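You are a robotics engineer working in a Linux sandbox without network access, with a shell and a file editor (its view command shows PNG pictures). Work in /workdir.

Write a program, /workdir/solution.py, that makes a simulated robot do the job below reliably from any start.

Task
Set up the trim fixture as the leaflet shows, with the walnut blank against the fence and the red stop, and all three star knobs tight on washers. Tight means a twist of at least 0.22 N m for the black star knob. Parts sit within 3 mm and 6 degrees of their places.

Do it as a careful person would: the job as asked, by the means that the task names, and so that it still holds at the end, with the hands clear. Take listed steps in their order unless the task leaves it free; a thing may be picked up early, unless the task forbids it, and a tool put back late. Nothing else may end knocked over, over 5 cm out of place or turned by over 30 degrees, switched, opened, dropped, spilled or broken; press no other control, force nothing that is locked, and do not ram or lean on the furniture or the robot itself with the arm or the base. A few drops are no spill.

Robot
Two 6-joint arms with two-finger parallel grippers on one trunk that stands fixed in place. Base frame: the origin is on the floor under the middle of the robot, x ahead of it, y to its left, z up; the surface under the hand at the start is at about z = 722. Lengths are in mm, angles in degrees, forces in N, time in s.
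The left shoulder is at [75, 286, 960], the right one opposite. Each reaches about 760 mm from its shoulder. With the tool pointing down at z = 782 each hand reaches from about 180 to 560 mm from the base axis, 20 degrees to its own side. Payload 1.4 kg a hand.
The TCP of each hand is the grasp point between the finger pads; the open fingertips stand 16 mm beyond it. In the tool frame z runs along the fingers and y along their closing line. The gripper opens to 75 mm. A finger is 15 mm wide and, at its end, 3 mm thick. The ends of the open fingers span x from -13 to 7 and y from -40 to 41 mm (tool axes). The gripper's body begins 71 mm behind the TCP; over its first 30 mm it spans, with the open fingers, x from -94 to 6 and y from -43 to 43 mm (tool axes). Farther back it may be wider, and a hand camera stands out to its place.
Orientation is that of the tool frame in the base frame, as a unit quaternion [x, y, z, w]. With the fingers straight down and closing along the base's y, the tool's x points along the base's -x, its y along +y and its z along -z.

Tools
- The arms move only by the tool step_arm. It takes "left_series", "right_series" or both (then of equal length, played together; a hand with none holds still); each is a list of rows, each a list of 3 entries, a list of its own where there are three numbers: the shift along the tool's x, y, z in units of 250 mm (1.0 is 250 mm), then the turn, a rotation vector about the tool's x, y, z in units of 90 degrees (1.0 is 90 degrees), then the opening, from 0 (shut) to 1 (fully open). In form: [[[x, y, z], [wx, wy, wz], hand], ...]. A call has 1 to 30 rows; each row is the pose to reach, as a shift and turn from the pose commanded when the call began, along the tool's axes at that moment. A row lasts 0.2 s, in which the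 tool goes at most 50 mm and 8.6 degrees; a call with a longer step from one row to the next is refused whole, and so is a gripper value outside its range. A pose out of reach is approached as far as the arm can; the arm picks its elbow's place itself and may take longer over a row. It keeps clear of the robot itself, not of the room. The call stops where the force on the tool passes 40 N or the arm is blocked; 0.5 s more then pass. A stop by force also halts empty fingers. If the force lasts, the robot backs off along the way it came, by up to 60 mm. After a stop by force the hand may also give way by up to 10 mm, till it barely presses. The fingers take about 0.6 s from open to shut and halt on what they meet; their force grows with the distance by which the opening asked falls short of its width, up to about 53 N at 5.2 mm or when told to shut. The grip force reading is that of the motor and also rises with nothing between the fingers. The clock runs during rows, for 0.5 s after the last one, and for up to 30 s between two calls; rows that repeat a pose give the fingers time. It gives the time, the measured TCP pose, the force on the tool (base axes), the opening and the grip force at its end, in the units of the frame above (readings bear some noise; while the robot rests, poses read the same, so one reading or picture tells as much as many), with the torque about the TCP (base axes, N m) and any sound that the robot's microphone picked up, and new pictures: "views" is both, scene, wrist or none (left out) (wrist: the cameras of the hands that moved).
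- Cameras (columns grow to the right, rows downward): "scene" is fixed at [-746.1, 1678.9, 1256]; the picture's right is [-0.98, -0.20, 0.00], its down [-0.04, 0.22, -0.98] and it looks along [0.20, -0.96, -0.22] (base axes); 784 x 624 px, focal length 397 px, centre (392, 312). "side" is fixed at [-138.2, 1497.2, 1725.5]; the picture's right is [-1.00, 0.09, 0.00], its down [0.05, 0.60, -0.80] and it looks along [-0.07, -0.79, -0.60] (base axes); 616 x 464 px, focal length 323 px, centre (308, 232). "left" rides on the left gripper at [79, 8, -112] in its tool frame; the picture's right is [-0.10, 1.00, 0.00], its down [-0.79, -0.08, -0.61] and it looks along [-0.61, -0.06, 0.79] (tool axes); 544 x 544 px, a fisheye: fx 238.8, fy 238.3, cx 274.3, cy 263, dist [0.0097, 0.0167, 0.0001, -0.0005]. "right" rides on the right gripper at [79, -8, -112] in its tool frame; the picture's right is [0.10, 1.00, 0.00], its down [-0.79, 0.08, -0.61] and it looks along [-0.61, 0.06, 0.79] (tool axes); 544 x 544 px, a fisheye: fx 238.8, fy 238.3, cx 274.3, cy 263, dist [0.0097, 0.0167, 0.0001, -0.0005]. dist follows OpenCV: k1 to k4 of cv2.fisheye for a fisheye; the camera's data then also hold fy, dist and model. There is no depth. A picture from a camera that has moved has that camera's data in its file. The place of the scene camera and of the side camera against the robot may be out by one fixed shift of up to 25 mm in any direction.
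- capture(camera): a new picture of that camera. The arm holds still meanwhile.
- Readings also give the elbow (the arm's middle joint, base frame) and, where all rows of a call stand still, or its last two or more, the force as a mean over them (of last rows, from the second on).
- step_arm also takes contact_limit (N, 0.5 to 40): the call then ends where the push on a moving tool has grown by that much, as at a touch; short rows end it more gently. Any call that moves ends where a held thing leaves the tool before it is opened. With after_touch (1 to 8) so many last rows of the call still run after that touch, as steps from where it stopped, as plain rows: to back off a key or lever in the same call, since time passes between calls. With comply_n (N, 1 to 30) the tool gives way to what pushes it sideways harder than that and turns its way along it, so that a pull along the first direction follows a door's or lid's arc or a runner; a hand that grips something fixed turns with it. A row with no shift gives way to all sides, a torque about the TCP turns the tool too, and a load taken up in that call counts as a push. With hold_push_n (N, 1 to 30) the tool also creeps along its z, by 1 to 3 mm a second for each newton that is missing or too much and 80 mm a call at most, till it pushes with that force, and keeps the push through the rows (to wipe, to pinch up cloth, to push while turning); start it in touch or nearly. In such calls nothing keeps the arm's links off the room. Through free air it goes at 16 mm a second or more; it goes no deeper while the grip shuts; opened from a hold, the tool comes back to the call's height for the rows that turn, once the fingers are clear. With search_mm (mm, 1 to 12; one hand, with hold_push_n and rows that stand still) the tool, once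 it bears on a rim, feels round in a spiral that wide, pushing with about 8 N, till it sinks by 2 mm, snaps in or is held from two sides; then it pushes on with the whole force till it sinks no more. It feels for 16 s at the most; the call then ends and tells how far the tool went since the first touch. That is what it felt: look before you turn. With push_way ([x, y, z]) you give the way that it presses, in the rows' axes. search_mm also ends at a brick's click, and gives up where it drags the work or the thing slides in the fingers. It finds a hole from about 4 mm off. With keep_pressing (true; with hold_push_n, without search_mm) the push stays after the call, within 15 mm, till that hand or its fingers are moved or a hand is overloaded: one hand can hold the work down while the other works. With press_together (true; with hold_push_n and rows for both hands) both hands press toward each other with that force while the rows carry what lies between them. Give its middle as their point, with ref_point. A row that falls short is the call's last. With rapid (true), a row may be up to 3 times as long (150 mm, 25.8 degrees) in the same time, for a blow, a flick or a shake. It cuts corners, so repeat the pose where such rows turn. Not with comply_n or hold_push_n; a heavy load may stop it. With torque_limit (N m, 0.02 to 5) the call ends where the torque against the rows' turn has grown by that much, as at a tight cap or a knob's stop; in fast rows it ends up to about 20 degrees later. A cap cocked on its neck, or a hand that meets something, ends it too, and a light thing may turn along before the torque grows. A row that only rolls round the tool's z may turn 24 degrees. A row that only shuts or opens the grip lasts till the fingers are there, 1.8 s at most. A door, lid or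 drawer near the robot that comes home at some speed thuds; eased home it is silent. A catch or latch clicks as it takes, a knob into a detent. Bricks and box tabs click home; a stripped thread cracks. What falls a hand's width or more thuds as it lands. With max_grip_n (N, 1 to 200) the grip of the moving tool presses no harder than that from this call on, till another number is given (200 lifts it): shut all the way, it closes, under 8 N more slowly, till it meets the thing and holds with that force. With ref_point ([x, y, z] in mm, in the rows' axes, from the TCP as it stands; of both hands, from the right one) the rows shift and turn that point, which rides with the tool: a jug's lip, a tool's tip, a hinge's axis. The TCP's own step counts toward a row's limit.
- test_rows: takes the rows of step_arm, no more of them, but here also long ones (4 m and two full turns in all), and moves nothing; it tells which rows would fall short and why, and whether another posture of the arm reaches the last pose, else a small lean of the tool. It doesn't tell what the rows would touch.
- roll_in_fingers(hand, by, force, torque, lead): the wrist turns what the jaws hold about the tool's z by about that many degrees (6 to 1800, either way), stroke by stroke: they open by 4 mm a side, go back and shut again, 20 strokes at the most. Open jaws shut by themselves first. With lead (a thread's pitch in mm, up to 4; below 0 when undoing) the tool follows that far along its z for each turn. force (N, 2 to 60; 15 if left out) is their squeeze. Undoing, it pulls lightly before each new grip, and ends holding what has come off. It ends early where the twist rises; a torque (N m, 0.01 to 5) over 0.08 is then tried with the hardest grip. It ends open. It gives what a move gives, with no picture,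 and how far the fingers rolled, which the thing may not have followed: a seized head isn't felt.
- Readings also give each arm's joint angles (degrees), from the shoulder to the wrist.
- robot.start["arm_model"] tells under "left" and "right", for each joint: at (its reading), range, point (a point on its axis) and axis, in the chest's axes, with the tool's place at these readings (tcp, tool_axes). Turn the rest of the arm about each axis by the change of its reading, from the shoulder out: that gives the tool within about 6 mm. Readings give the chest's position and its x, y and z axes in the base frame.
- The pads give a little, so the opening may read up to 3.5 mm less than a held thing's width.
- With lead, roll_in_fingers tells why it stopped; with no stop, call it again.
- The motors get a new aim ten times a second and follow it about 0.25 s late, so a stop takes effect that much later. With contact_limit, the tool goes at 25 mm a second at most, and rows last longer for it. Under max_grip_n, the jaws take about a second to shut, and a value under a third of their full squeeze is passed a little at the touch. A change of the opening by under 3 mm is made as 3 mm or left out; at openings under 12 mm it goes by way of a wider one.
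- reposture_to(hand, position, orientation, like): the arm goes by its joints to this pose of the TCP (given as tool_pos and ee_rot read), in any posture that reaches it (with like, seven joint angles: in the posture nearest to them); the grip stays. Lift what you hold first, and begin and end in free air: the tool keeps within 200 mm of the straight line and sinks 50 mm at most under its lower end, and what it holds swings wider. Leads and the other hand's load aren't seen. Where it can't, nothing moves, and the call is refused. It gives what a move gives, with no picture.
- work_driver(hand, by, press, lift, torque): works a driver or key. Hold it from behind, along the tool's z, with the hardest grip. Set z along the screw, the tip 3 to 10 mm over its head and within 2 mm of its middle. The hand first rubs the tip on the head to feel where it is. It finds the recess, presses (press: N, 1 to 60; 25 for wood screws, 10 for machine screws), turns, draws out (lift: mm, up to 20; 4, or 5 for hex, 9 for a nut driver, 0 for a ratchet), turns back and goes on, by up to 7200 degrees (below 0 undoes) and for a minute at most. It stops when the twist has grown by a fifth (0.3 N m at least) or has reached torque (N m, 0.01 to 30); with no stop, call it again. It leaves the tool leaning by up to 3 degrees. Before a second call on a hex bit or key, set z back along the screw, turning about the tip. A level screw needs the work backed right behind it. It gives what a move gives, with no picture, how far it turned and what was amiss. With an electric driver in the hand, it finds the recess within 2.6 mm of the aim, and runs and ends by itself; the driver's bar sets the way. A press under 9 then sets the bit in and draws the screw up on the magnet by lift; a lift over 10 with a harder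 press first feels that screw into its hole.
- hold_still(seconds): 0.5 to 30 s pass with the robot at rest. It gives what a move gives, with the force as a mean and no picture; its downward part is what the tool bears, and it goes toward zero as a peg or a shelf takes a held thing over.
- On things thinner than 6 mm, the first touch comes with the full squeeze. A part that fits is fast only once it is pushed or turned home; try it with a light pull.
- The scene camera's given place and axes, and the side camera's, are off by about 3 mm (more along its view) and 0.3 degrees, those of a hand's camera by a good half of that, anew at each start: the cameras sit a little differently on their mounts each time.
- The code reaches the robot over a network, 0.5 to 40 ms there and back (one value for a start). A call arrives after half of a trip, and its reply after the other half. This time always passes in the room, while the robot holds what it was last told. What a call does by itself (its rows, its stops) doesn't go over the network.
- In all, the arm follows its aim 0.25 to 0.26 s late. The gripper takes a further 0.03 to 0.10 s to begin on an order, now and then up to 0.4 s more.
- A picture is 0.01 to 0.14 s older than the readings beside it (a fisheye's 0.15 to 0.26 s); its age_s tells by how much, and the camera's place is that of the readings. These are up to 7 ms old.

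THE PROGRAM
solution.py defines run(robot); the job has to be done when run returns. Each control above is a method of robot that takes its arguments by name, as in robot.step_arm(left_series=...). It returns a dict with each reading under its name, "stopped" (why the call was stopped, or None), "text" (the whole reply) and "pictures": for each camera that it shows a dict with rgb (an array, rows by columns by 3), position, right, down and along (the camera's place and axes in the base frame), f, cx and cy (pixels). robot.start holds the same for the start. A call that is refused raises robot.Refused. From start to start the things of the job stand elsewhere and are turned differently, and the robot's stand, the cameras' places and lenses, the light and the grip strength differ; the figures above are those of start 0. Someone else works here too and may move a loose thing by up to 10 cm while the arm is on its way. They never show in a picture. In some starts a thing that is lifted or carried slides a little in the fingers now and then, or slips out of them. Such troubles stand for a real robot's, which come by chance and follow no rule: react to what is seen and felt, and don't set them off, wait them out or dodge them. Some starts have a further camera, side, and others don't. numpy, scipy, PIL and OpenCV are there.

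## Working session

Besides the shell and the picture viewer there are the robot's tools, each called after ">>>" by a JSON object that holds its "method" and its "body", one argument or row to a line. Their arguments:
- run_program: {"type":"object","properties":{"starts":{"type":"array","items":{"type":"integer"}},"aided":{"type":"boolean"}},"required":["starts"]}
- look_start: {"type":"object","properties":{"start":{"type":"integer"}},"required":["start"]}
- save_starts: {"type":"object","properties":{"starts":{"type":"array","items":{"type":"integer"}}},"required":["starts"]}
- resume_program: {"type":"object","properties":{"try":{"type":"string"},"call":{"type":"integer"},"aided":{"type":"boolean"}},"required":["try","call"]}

Start 0 reads:
time: 0.0
left_tool_pos: [263.4, 64.4, 1008.6]
left_ee_rot: [0.005, 1.0, -0.007, -0.002]
left_contact_force: [-0.7, -0.2, 0.2]
left_torque: [-0.01, 0.01, 0.04]
left_width: 75.0
left_grip_force: 0.2
left_joint angles: [43.3, 15.5, 0.0, 80.5, 83.6, 89.3, 42.7]
left_elbow: [125.8, 238.0, 1214.1]
right_tool_pos: [335.3, -207.4, 954.2]
right_ee_rot: [-0.002, 1.0, 0.007, 0.002]
right_contact_force: [1.0, -0.7, 0.6]
right_torque: [0.0, -0.01, 0.02]
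right_width: 75.0
right_grip_force: 0.1
right_joint angles: [15.8, 13.1, 0.0, 95.9, 70.6, 89.2, 15.6]
right_elbow: [137.1, -278.0, 1217.1]
chest position: [0.0, -0.1, 959.9]
chest axes: [[1.0, 0.0, 0.0], [0.0, 1.0, 0.0], [0.0, 0.0, 1.0]]
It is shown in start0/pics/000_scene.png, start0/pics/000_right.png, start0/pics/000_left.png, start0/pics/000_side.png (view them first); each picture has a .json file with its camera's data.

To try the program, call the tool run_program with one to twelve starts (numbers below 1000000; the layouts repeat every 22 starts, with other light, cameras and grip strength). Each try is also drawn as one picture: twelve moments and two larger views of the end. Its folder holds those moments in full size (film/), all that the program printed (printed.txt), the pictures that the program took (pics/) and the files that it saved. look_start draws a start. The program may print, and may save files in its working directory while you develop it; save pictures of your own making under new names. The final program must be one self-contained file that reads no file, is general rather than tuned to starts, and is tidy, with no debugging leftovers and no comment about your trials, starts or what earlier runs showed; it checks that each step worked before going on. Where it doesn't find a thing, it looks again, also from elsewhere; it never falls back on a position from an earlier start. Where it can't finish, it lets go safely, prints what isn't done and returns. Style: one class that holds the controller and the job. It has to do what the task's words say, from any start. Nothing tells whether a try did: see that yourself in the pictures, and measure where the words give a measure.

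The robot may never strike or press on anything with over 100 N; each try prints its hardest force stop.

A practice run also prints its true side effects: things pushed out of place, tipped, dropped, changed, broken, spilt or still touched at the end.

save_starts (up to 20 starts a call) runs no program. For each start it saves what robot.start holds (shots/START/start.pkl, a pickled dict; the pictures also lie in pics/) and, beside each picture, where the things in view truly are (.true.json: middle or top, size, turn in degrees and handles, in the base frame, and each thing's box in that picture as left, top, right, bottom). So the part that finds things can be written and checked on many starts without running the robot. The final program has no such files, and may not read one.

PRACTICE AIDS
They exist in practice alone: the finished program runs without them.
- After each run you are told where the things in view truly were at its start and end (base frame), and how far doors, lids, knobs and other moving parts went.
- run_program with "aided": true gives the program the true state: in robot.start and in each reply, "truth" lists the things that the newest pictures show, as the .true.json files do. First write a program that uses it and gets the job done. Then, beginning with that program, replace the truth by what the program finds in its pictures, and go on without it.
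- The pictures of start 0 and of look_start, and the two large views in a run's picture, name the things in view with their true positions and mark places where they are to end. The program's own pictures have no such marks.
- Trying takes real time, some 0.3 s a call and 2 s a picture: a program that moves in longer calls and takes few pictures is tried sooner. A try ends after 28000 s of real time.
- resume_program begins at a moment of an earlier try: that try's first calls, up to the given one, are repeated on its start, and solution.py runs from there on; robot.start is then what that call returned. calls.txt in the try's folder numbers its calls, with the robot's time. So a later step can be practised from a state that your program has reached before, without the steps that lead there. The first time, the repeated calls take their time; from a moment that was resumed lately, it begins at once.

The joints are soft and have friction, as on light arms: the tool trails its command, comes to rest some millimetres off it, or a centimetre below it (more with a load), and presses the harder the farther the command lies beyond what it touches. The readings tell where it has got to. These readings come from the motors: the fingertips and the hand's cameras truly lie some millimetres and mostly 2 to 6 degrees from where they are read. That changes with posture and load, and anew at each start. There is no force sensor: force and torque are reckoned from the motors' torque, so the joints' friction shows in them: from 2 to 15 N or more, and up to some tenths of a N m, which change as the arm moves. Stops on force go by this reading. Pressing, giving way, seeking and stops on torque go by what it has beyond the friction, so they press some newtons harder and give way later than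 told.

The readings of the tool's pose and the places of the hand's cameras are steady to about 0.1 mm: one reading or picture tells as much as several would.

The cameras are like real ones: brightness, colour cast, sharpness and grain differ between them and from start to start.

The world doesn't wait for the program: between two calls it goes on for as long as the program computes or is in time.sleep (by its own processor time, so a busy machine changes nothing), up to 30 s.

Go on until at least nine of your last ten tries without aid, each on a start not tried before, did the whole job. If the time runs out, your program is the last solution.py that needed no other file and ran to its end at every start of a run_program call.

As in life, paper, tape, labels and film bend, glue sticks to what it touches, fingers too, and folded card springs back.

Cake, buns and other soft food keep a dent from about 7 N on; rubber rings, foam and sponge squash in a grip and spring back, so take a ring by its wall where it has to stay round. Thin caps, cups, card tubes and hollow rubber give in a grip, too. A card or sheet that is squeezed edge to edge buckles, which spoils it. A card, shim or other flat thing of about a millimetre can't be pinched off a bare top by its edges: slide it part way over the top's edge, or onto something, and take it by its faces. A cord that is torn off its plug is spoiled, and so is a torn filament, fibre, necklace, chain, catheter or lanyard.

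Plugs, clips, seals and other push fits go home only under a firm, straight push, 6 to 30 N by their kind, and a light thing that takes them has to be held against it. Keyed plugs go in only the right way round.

```bash
cd /workdir; ls -laR . | head -60; nproc; free -g; python3 -c "import numpy, scipy, cv2, PIL; print(numpy.__version__, scipy.__version__, cv2.__version__, PIL.__version__)"; for f in start0/pics/*.json; do echo $f; cat $f; echo; done
```

```text
.:
total 16
drwxr-xr-x  4 agent agent 4096 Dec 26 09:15 .
drwxr-xr-x 22 root  root  4096 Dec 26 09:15 ..
drwxr-xr-x  2 agent agent 4096 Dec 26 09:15 pics
drwxr-xr-x  3 agent agent 4096 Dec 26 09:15 start0

./pics:
total 8
drwxr-xr-x 2 agent agent 4096 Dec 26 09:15 .
drwxr-xr-x 4 agent agent 4096 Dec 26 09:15 ..

./start0:
total 12
drwxr-xr-x 3 agent agent 4096 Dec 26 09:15 .
drwxr-xr-x 4 agent agent 4096 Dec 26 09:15 ..
drwxr-xr-x 2 agent agent 4096 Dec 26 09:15 pics

./start0/pics:
total 1960
drwxr-xr-x 2 agent agent   4096 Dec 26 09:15 .
drwxr-xr-x 3 agent agent   4096 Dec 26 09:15 ..
-rw-r--r-- 1 agent agent    273 Jan  1  1970 000_left.json
-rw-r--r-- 1 agent agent 371535 Jan  1  1970 000_left.png
-rw-r--r-- 1 agent agent    273 Jan  1  1970 000_right.json
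-rw-r--r-- 1 agent agent 398551 Jan  1  1970 000_right.png
-rw-r--r-- 1 agent agent    195 Jan  1  1970 000_scene.json
-rw-r--r-- 1 agent agent 795757 Jan  1  1970 000_scene.png
-rw-r--r-- 1 agent agent    196 Jan  1  1970 000_side.json
-rw-r--r-- 1 agent agent 406530 Jan  1  1970 000_side.png
2
               total        used        free      shared  buff/cache   available
Mem:               3           0           3           0           0           3
Swap:              0           0           0
2.3.5 1.16.1 4.12.0 12.3.0
start0/pics/000_left.json
{"position": [184.9, 74.1, 1120.9], "right": [0.1067, 0.9942, -0.0162], "down": [0.7892, -0.0747, 0.6096], "along": [0.6048, -0.0779, -0.7925], "f": 238.8, "cx": 274.3, "cy": 263.0, "fy": 238.3, "dist": [0.0097, 0.0167, 0.0001, -0.0005], "model": "fisheye", "age_s": 0.195}
start0/pics/000_right.json
{"position": [256.2, -216.9, 1066.7], "right": [-0.1017, 0.9947, 0.0132], "down": [0.7854, 0.0721, 0.6148], "along": [0.6106, 0.0729, -0.7886], "f": 238.8, "cx": 274.3, "cy": 263.0, "fy": 238.3, "dist": [0.0097, 0.0167, 0.0001, -0.0005], "model": "fisheye", "age_s": 0.246}
start0/pics/000_scene.json
{"position": [-746.1, 1678.9, 1256.0], "right": [-0.9798, -0.2, 0.0], "down": [-0.044, 0.2154, -0.9755], "along": [0.1951, -0.9558, -0.2198], "f": 396.8, "cx": 392.0, "cy": 312.0, "age_s": 0.115}
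start0/pics/000_side.json
{"position": [-138.2, 1497.2, 1725.5], "right": [-0.9959, 0.0908, 0.0], "down": [0.0548, 0.6015, -0.797], "along": [-0.0724, -0.7937, -0.604], "f": 322.9, "cx": 308.0, "cy": 232.0, "age_s": 0.083}
```

View /workdir/start0/pics/000_scene.png

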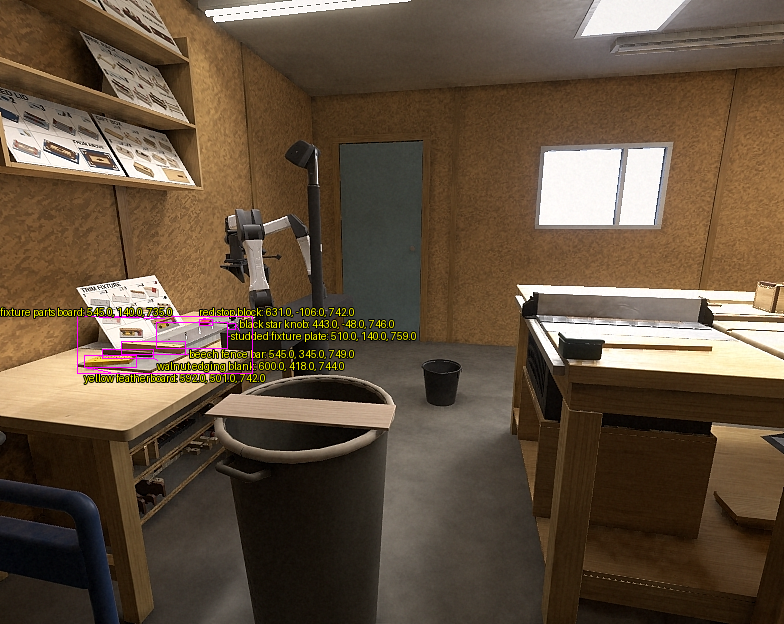

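View /workdir/start0/pics/000_right.png

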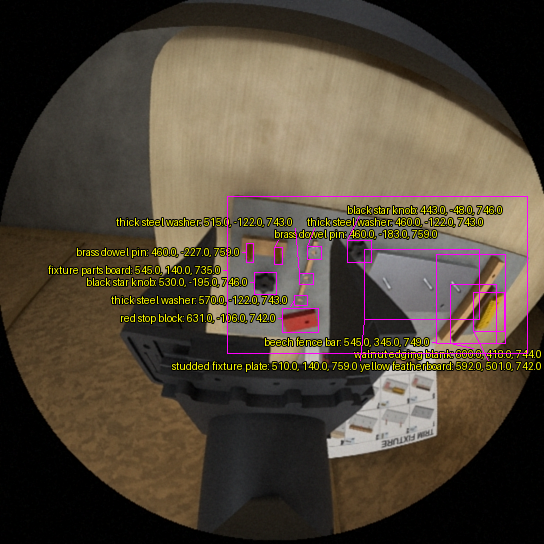

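View /workdir/start0/pics/000_left.png

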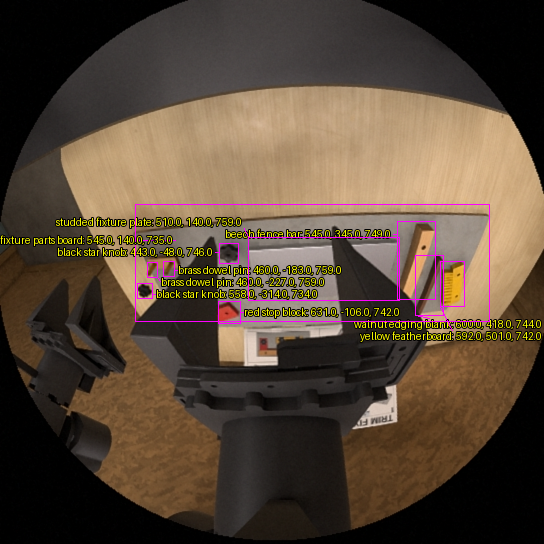

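View /workdir/start0/pics/000_side.png

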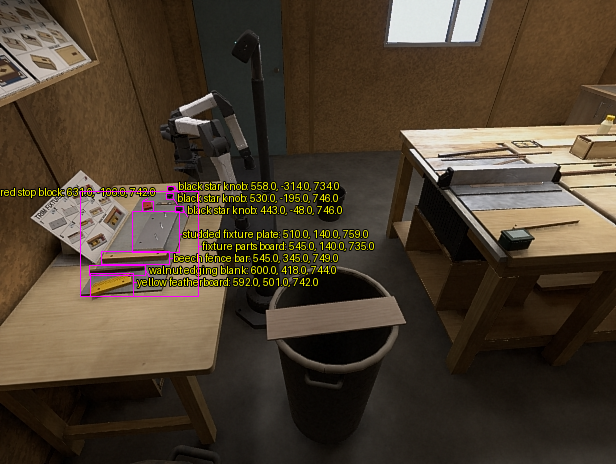

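>>> {"method": "save_starts", "body": {
  "starts": [0,1,2,3,4,5,6,7,8,9,10,11,12,13,14,15,16,17,18,19]
}}

```text
shots/0: start.pkl, pics/000_scene.true.json, pics/000_right.true.json, pics/000_left.true.json, pics/000_side.true.json
shots/1: start.pkl, pics/000_scene.true.json, pics/000_right.true.json, pics/000_left.true.json, pics/000_side.true.json
shots/2: start.pkl, pics/000_scene.true.json, pics/000_right.true.json, pics/000_left.true.json, pics/000_side.true.json
shots/3: start.pkl, pics/000_scene.true.json, pics/000_right.true.json, pics/000_left.true.json, pics/000_side.true.json
shots/4: start.pkl, pics/000_scene.true.json, pics/000_right.true.json, pics/000_left.true.json, pics/000_side.true.json
shots/5: start.pkl, pics/000_scene.true.json, pics/000_right.true.json, pics/000_left.true.json, pics/000_side.true.json
shots/6: start.pkl, pics/000_scene.true.json, pics/000_right.true.json, pics/000_left.true.json, pics/000_side.true.json
shots/7: start.pkl, pics/000_scene.true.json, pics/000_right.true.json, pics/000_left.true.json, pics/000_side.true.json
shots/8: start.pkl, pics/000_scene.true.json, pics/000_right.true.json, pics/000_left.true.json, pics/000_side.true.json
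shots/9: start.pkl, pics/000_scene.true.json, pics/000_right.true.json, pics/000_left.true.json, pics/000_side.true.json
shots/10: start.pkl, pics/000_scene.true.json, pics/000_right.true.json, pics/000_left.true.json, pics/000_side.true.json
shots/11: start.pkl, pics/000_scene.true.json, pics/000_right.true.json, pics/000_left.true.json, pics/000_side.true.json
shots/12: start.pkl, pics/000_scene.true.json, pics/000_right.true.json, pics/000_left.true.json, pics/000_side.true.json
shots/13: start.pkl, pics/000_scene.true.json, pics/000_right.true.json, pics/000_left.true.json, pics/000_side.true.json
shots/14: start.pkl, pics/000_scene.true.json, pics/000_right.true.json, pics/000_left.true.json, pics/000_side.true.json
shots/15: start.pkl, pics/000_scene.true.json, pics/000_right.true.json, pics/000_left.true.json, pics/000_side.true.json
shots/16: start.pkl, pics/000_scene.true.json, pics/000_right.true.json, pics/000_left.true.json, pics/000_side.true.json
shots/17: start.pkl, pics/000_scene.true.json, pics/000_right.true.json, pics/000_left.true.json, pics/000_side.true.json
shots/18: start.pkl, pics/000_scene.true.json, pics/000_right.true.json, pics/000_left.true.json, pics/000_side.true.json
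shots/19: start.pkl, pics/000_scene.true.json, pics/000_right.true.json, pics/000_left.true.json, pics/000_side.true.json
```

>>> {"method": "look_start", "body": {
  "start": 1
}}

```text
time: 0.0
left_tool_pos: [313.0, 112.0, 954.5]
left_ee_rot: [0.005, 1.0, -0.006, 0.001]
left_contact_force: [0.0, 0.5, 0.0]
left_torque: [0.02, 0.03, 0.01]
left_width: 75.0
left_grip_force: 0.0
left_joint angles: [32.1, 17.2, 0.0, 90.5, 71.8, 89.5, 31.6]
left_elbow: [143.1, 248.1, 1212.0]
right_tool_pos: [295.1, -151.7, 1016.5]
right_ee_rot: [-0.005, 1.0, 0.007, -0.002]
right_contact_force: [-0.6, 0.7, 0.7]
right_torque: [-0.01, 0.0, -0.03]
right_width: 75.0
right_grip_force: 0.1
right_joint angles: [27.6, 10.0, 0.0, 85.4, 84.4, 89.2, 27.1]
right_elbow: [118.0, -268.8, 1219.8]
chest position: [0.0, 0.0, 960.1]
chest axes: [[1.0, 0.0, 0.0], [0.0, 1.0, 0.0], [0.0, 0.0, 1.0]]
pictures: runs/002_start1/pics/000_scene.png, runs/002_start1/pics/000_right.png, runs/002_start1/pics/000_left.png, runs/002_start1/pics/000_side.png
```

```bash
cd /workdir; cat shots/0/pics/000_right.true.json; echo; python3 -c "
import pickle
d=pickle.load(open('shots/0/start.pkl','rb'))
for k,v in d.items():
    if k=='pictures':
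        for c,p in v.items(): print(c,{a:(b if a!='rgb' else b.shape) for a,b in p.items()})
    else: print(k,':',v)
"
```

```text
{"time_s": 0.0, "things": [{"name": "brass dowel pin", "centre": [460.0, -183.0, 759.0], "size": [10.0, 10.0, 50.0], "yaw": -90.0, "tilt": 0, "foot_top_z": [734.0, 784.0], "box": [274, 247, 282, 264]}, {"name": "brass dowel pin", "centre": [460.0, -227.0, 759.0], "size": [10.0, 10.0, 50.0], "yaw": -90.0, "tilt": 0, "foot_top_z": [734.0, 784.0], "box": [246, 243, 253, 262]}, {"name": "beech fence bar", "centre": [545.0, 345.0, 749.0], "size": [280.0, 30.0, 30.0], "yaw": 0.0, "tilt": 0, "foot_top_z": [734.0, 764.0], "box": [436, 254, 505, 343]}, {"name": "red stop block", "centre": [631.0, -106.0, 742.0], "size": [44.0, 70.0, 16.0], "yaw": -156.0, "tilt": 0, "foot_top_z": [734.0, 750.0], "box": [282, 308, 318, 332]}, {"name": "walnut edging blank", "centre": [600.0, 418.0, 744.0], "size": [220.0, 12.0, 20.0], "yaw": -178.0, "tilt": 0, "foot_top_z": [734.0, 754.0], "box": [450, 284, 496, 343]}, {"name": "yellow featherboard", "centre": [592.0, 501.0, 742.0], "size": [150.0, 59.0, 16.0], "yaw": -158.0, "tilt": 0, "foot_top_z": [734.0, 750.0], "box": [473, 292, 504, 331]}, {"name": "thick steel washer", "centre": [460.0, -122.0, 743.0], "size": [24.0, 23.0, 3.0], "yaw": -90.0, "tilt": 0, "foot_top_z": [742.0, 745.0], "box": [307, 246, 321, 259]}, {"name": "thick steel washer", "centre": [515.0, -122.0, 743.0], "size": [24.0, 23.0, 3.0], "yaw": -90.0, "tilt": 0, "foot_top_z": [742.0, 745.0], "box": [299, 273, 313, 284]}, {"name": "thick steel washer", "centre": [570.0, -122.0, 743.0], "size": [24.0, 23.0, 3.0], "yaw": -90.0, "tilt": 0, "foot_top_z": [742.0, 745.0], "box": [294, 295, 307, 305]}, {"name": "black star knob", "centre": [443.0, -48.0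, 746.0], "size": [40.0, 35.0, 24.0], "yaw": -74.0, "tilt": 0, "foot_top_z": [734.0, 758.0], "box": [347, 240, 371, 262]}, {"name": "black star knob", "centre": [530.0, -195.0, 746.0], "size": [40.0, 35.0, 24.0], "yaw": 0.0, "tilt": 0, "foot_top_z": [734.0, 758.0], "box": [254, 272, 276, 294]}, {"name": "black star knob", "centre": [558.0, -314.0, 734.0], "size": [40.0, 35.0, 24.0], "yaw": -119.0, "tilt": 180, "foot_top_z": [722.0, 746.0]}, {"name": "studded fixture plate", "centre": [510.0, 140.0, 759.0], "size": [300.0, 140.0, 50.0], "yaw": -90.0, "tilt": 0, "foot_top_z": [734.0, 784.0], "box": [364, 249, 479, 319]}, {"name": "fixture parts board", "centre": [545.0, 140.0, 735.0], "size": [800.0, 320.0, 26.0], "yaw": -90.0, "tilt": 0, "foot_top_z": [722.0, 748.0], "box": [227, 196, 527, 353]}]}
stopped : None
text : time: 0.0
left_tool_pos: [263.4, 64.4, 1008.6]
left_ee_rot: [0.005, 1.0, -0.007, -0.002]
left_contact_force: [-0.7, -0.2, 0.2]
left_torque: [-0.01, 0.01, 0.04]
left_width: 75.0
left_grip_force: 0.2
left_joint angles: [43.3, 15.5, 0.0, 80.5, 83.6, 89.3, 42.7]
left_elbow: [125.8, 238.0, 1214.1]
right_tool_pos: [335.3, -207.4, 954.2]
right_ee_rot: [-0.002, 1.0, 0.007, 0.002]
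right_contact_force: [1.0, -0.7, 0.6]
right_torque: [0.0, -0.01, 0.02]
right_width: 75.0
right_grip_force: 0.1
right_joint angles: [15.8, 13.1, 0.0, 95.9, 70.6, 89.2, 15.6]
right_elbow: [137.1, -278.0, 1217.1]
chest position: [0.0, -0.1, 959.9]
chest axes: [[1.0, 0.0, 0.0], [0.0, 1.0, 0.0], [0.0, 0.0, 1.0]]
time : 0.0
left_tool_pos : [263.4, 64.4, 1008.6]
left_ee_rot : [0.005, 1.0, -0.007, -0.002]
left_contact_force : [-0.7, -0.2, 0.2]
left_torque : [-0.01, 0.01, 0.04]
left_width : 75.0
left_grip_force : 0.2
left_joint angles : [43.3, 15.5, 0.0, 80.5, 83.6, 89.3, 42.7]
left_elbow : [125.8, 238.0, 1214.1]
right_tool_pos : [335.3, -207.4, 954.2]
right_ee_rot : [-0.002, 1.0, 0.007, 0.002]
right_contact_force : [1.0, -0.7, 0.6]
right_torque : [0.0, -0.01, 0.02]
right_width : 75.0
right_grip_force : 0.1
right_joint angles : [15.8, 13.1, 0.0, 95.9, 70.6, 89.2, 15.6]
right_elbow : [137.1, -278.0, 1217.1]
chest position : [0.0, -0.1, 959.9]
chest axes : [[1.0, 0.0, 0.0], [0.0, 1.0, 0.0], [0.0, 0.0, 1.0]]
scene {'position': array([-746.1, 1678.9, 1256. ]), 'right': array([-0.9798, -0.2   ,  0.    ]), 'down': array([-0.044 ,  0.2154, -0.9755]), 'along': array([ 0.1951, -0.9558, -0.2198]), 'f': 396.8, 'cx': 392.0, 'cy': 312.0, 'age_s': 0.115, 'rgb': (624, 784, 3)}
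right {'position': array([ 256.2, -216.9, 1066.7]), 'right': array([-0.1017,  0.9947,  0.0132]), 'down': array([0.7854, 0.0721, 0.6148]), 'along': array([ 0.6106,  0.0729, -0.7886]), 'f': 238.8, 'cx': 274.3, 'cy': 263.0, 'fy': 238.3, 'dist': array([ 0.0097,  0.0167,  0.0001, -0.0005]), 'model': 'fisheye', 'age_s': 0.246, 'rgb': (544, 544, 3)}
left {'position': array([ 184.9,   74.1, 1120.9]), 'right': array([ 0.1067,  0.9942, -0.0162]), 'down': array([ 0.7892, -0.0747,  0.6096]), 'along': array([ 0.6048, -0.0779, -0.7925]), 'f': 238.8, 'cx': 274.3, 'cy': 263.0, 'fy': 238.3, 'dist': array([ 0.0097,  0.0167,  0.0001, -0.0005]), 'model': 'fisheye', 'age_s': 0.195, 'rgb': (544, 544, 3)}
side {'position': array([-138.2, 1497.2, 1725.5]), 'right': array([-0.9959,  0.0908,  0.    ]), 'down': array([ 0.0548,  0.6015, -0.797 ]), 'along': array([-0.0724, -0.7937, -0.604 ]), 'f': 322.9, 'cx': 308.0, 'cy': 232.0, 'age_s': 0.083, 'rgb': (464, 616, 3)}
arm_model : {'left': {'at': [43.32, 15.46, 0.0, 80.48, 83.64, 89.25, 42.75], 'range': [[-148.0, 173.0], [-88.0, 118.0], [0.0, 0.0], [2.0, 175.0], [-88.0, 88.0], [2.0, 178.0], [-118.0, 118.0]], 'point': [[60.0, 300.0, -40.9], [74.5, 286.3, 0.0], [74.5, 286.3, 0.0], [125.7, 238.0, 254.4], [307.5, 66.5, 288.7], [336.7, 39.1, 215.0], [307.8, 65.6, 179.4]], 'axis': [[0.0, 0.0, -1.0], [0.6861, 0.7275, 0.0], [0.0, 0.0, 0.0], [0.6861, 0.7275, 0.0], [0.6861, 0.7275, 0.0], [0.7275, -0.6861, 0.0073], [0.0036, 0.0145, 0.9999]], 'slides': [False, False, False, False, False, False, False], 'tcp': [263.4, 64.2, 48.6], 'tool_axes': [[-0.9999, 0.0101, 0.0035], [0.01, 0.9998, -0.0145], [-0.0036, -0.0145, -0.9999]]}, 'right': {'at': [15.82, 13.06, 0.0, 95.88, 70.64, 89.25, 15.62], 'range': [[-148.0, 173.0], [-88.0, 118.0], [0.0, 0.0], [2.0, 175.0], [-88.0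, 88.0], [2.0, 178.0], [-118.0, 118.0]], 'point': [[60.0, -300.0, -40.9], [79.2, -294.5, 0.0], [79.2, -294.5, 0.0], [136.6, -278.3, 257.2], [378.3, -209.8, 234.4], [416.8, -198.9, 160.7], [379.0, -209.1, 125.1]], 'axis': [[0.0, 0.0, 1.0], [-0.2726, 0.9621, 0.0], [0.0, 0.0, 0.0], [-0.2726, 0.9621, 0.0], [-0.2726, 0.9621, 0.0], [-0.9621, -0.2726, -0.0073], [0.0034, 0.0146, -0.9999]], 'slides': [False, False, False, False, False, False, False], 'tcp': [335.4, -207.4, -6.0], 'tool_axes': [[-1.0, -0.0035, -0.0035], [-0.0035, 0.9999, 0.0146], [0.0034, 0.0146, -0.9999]]}}
```

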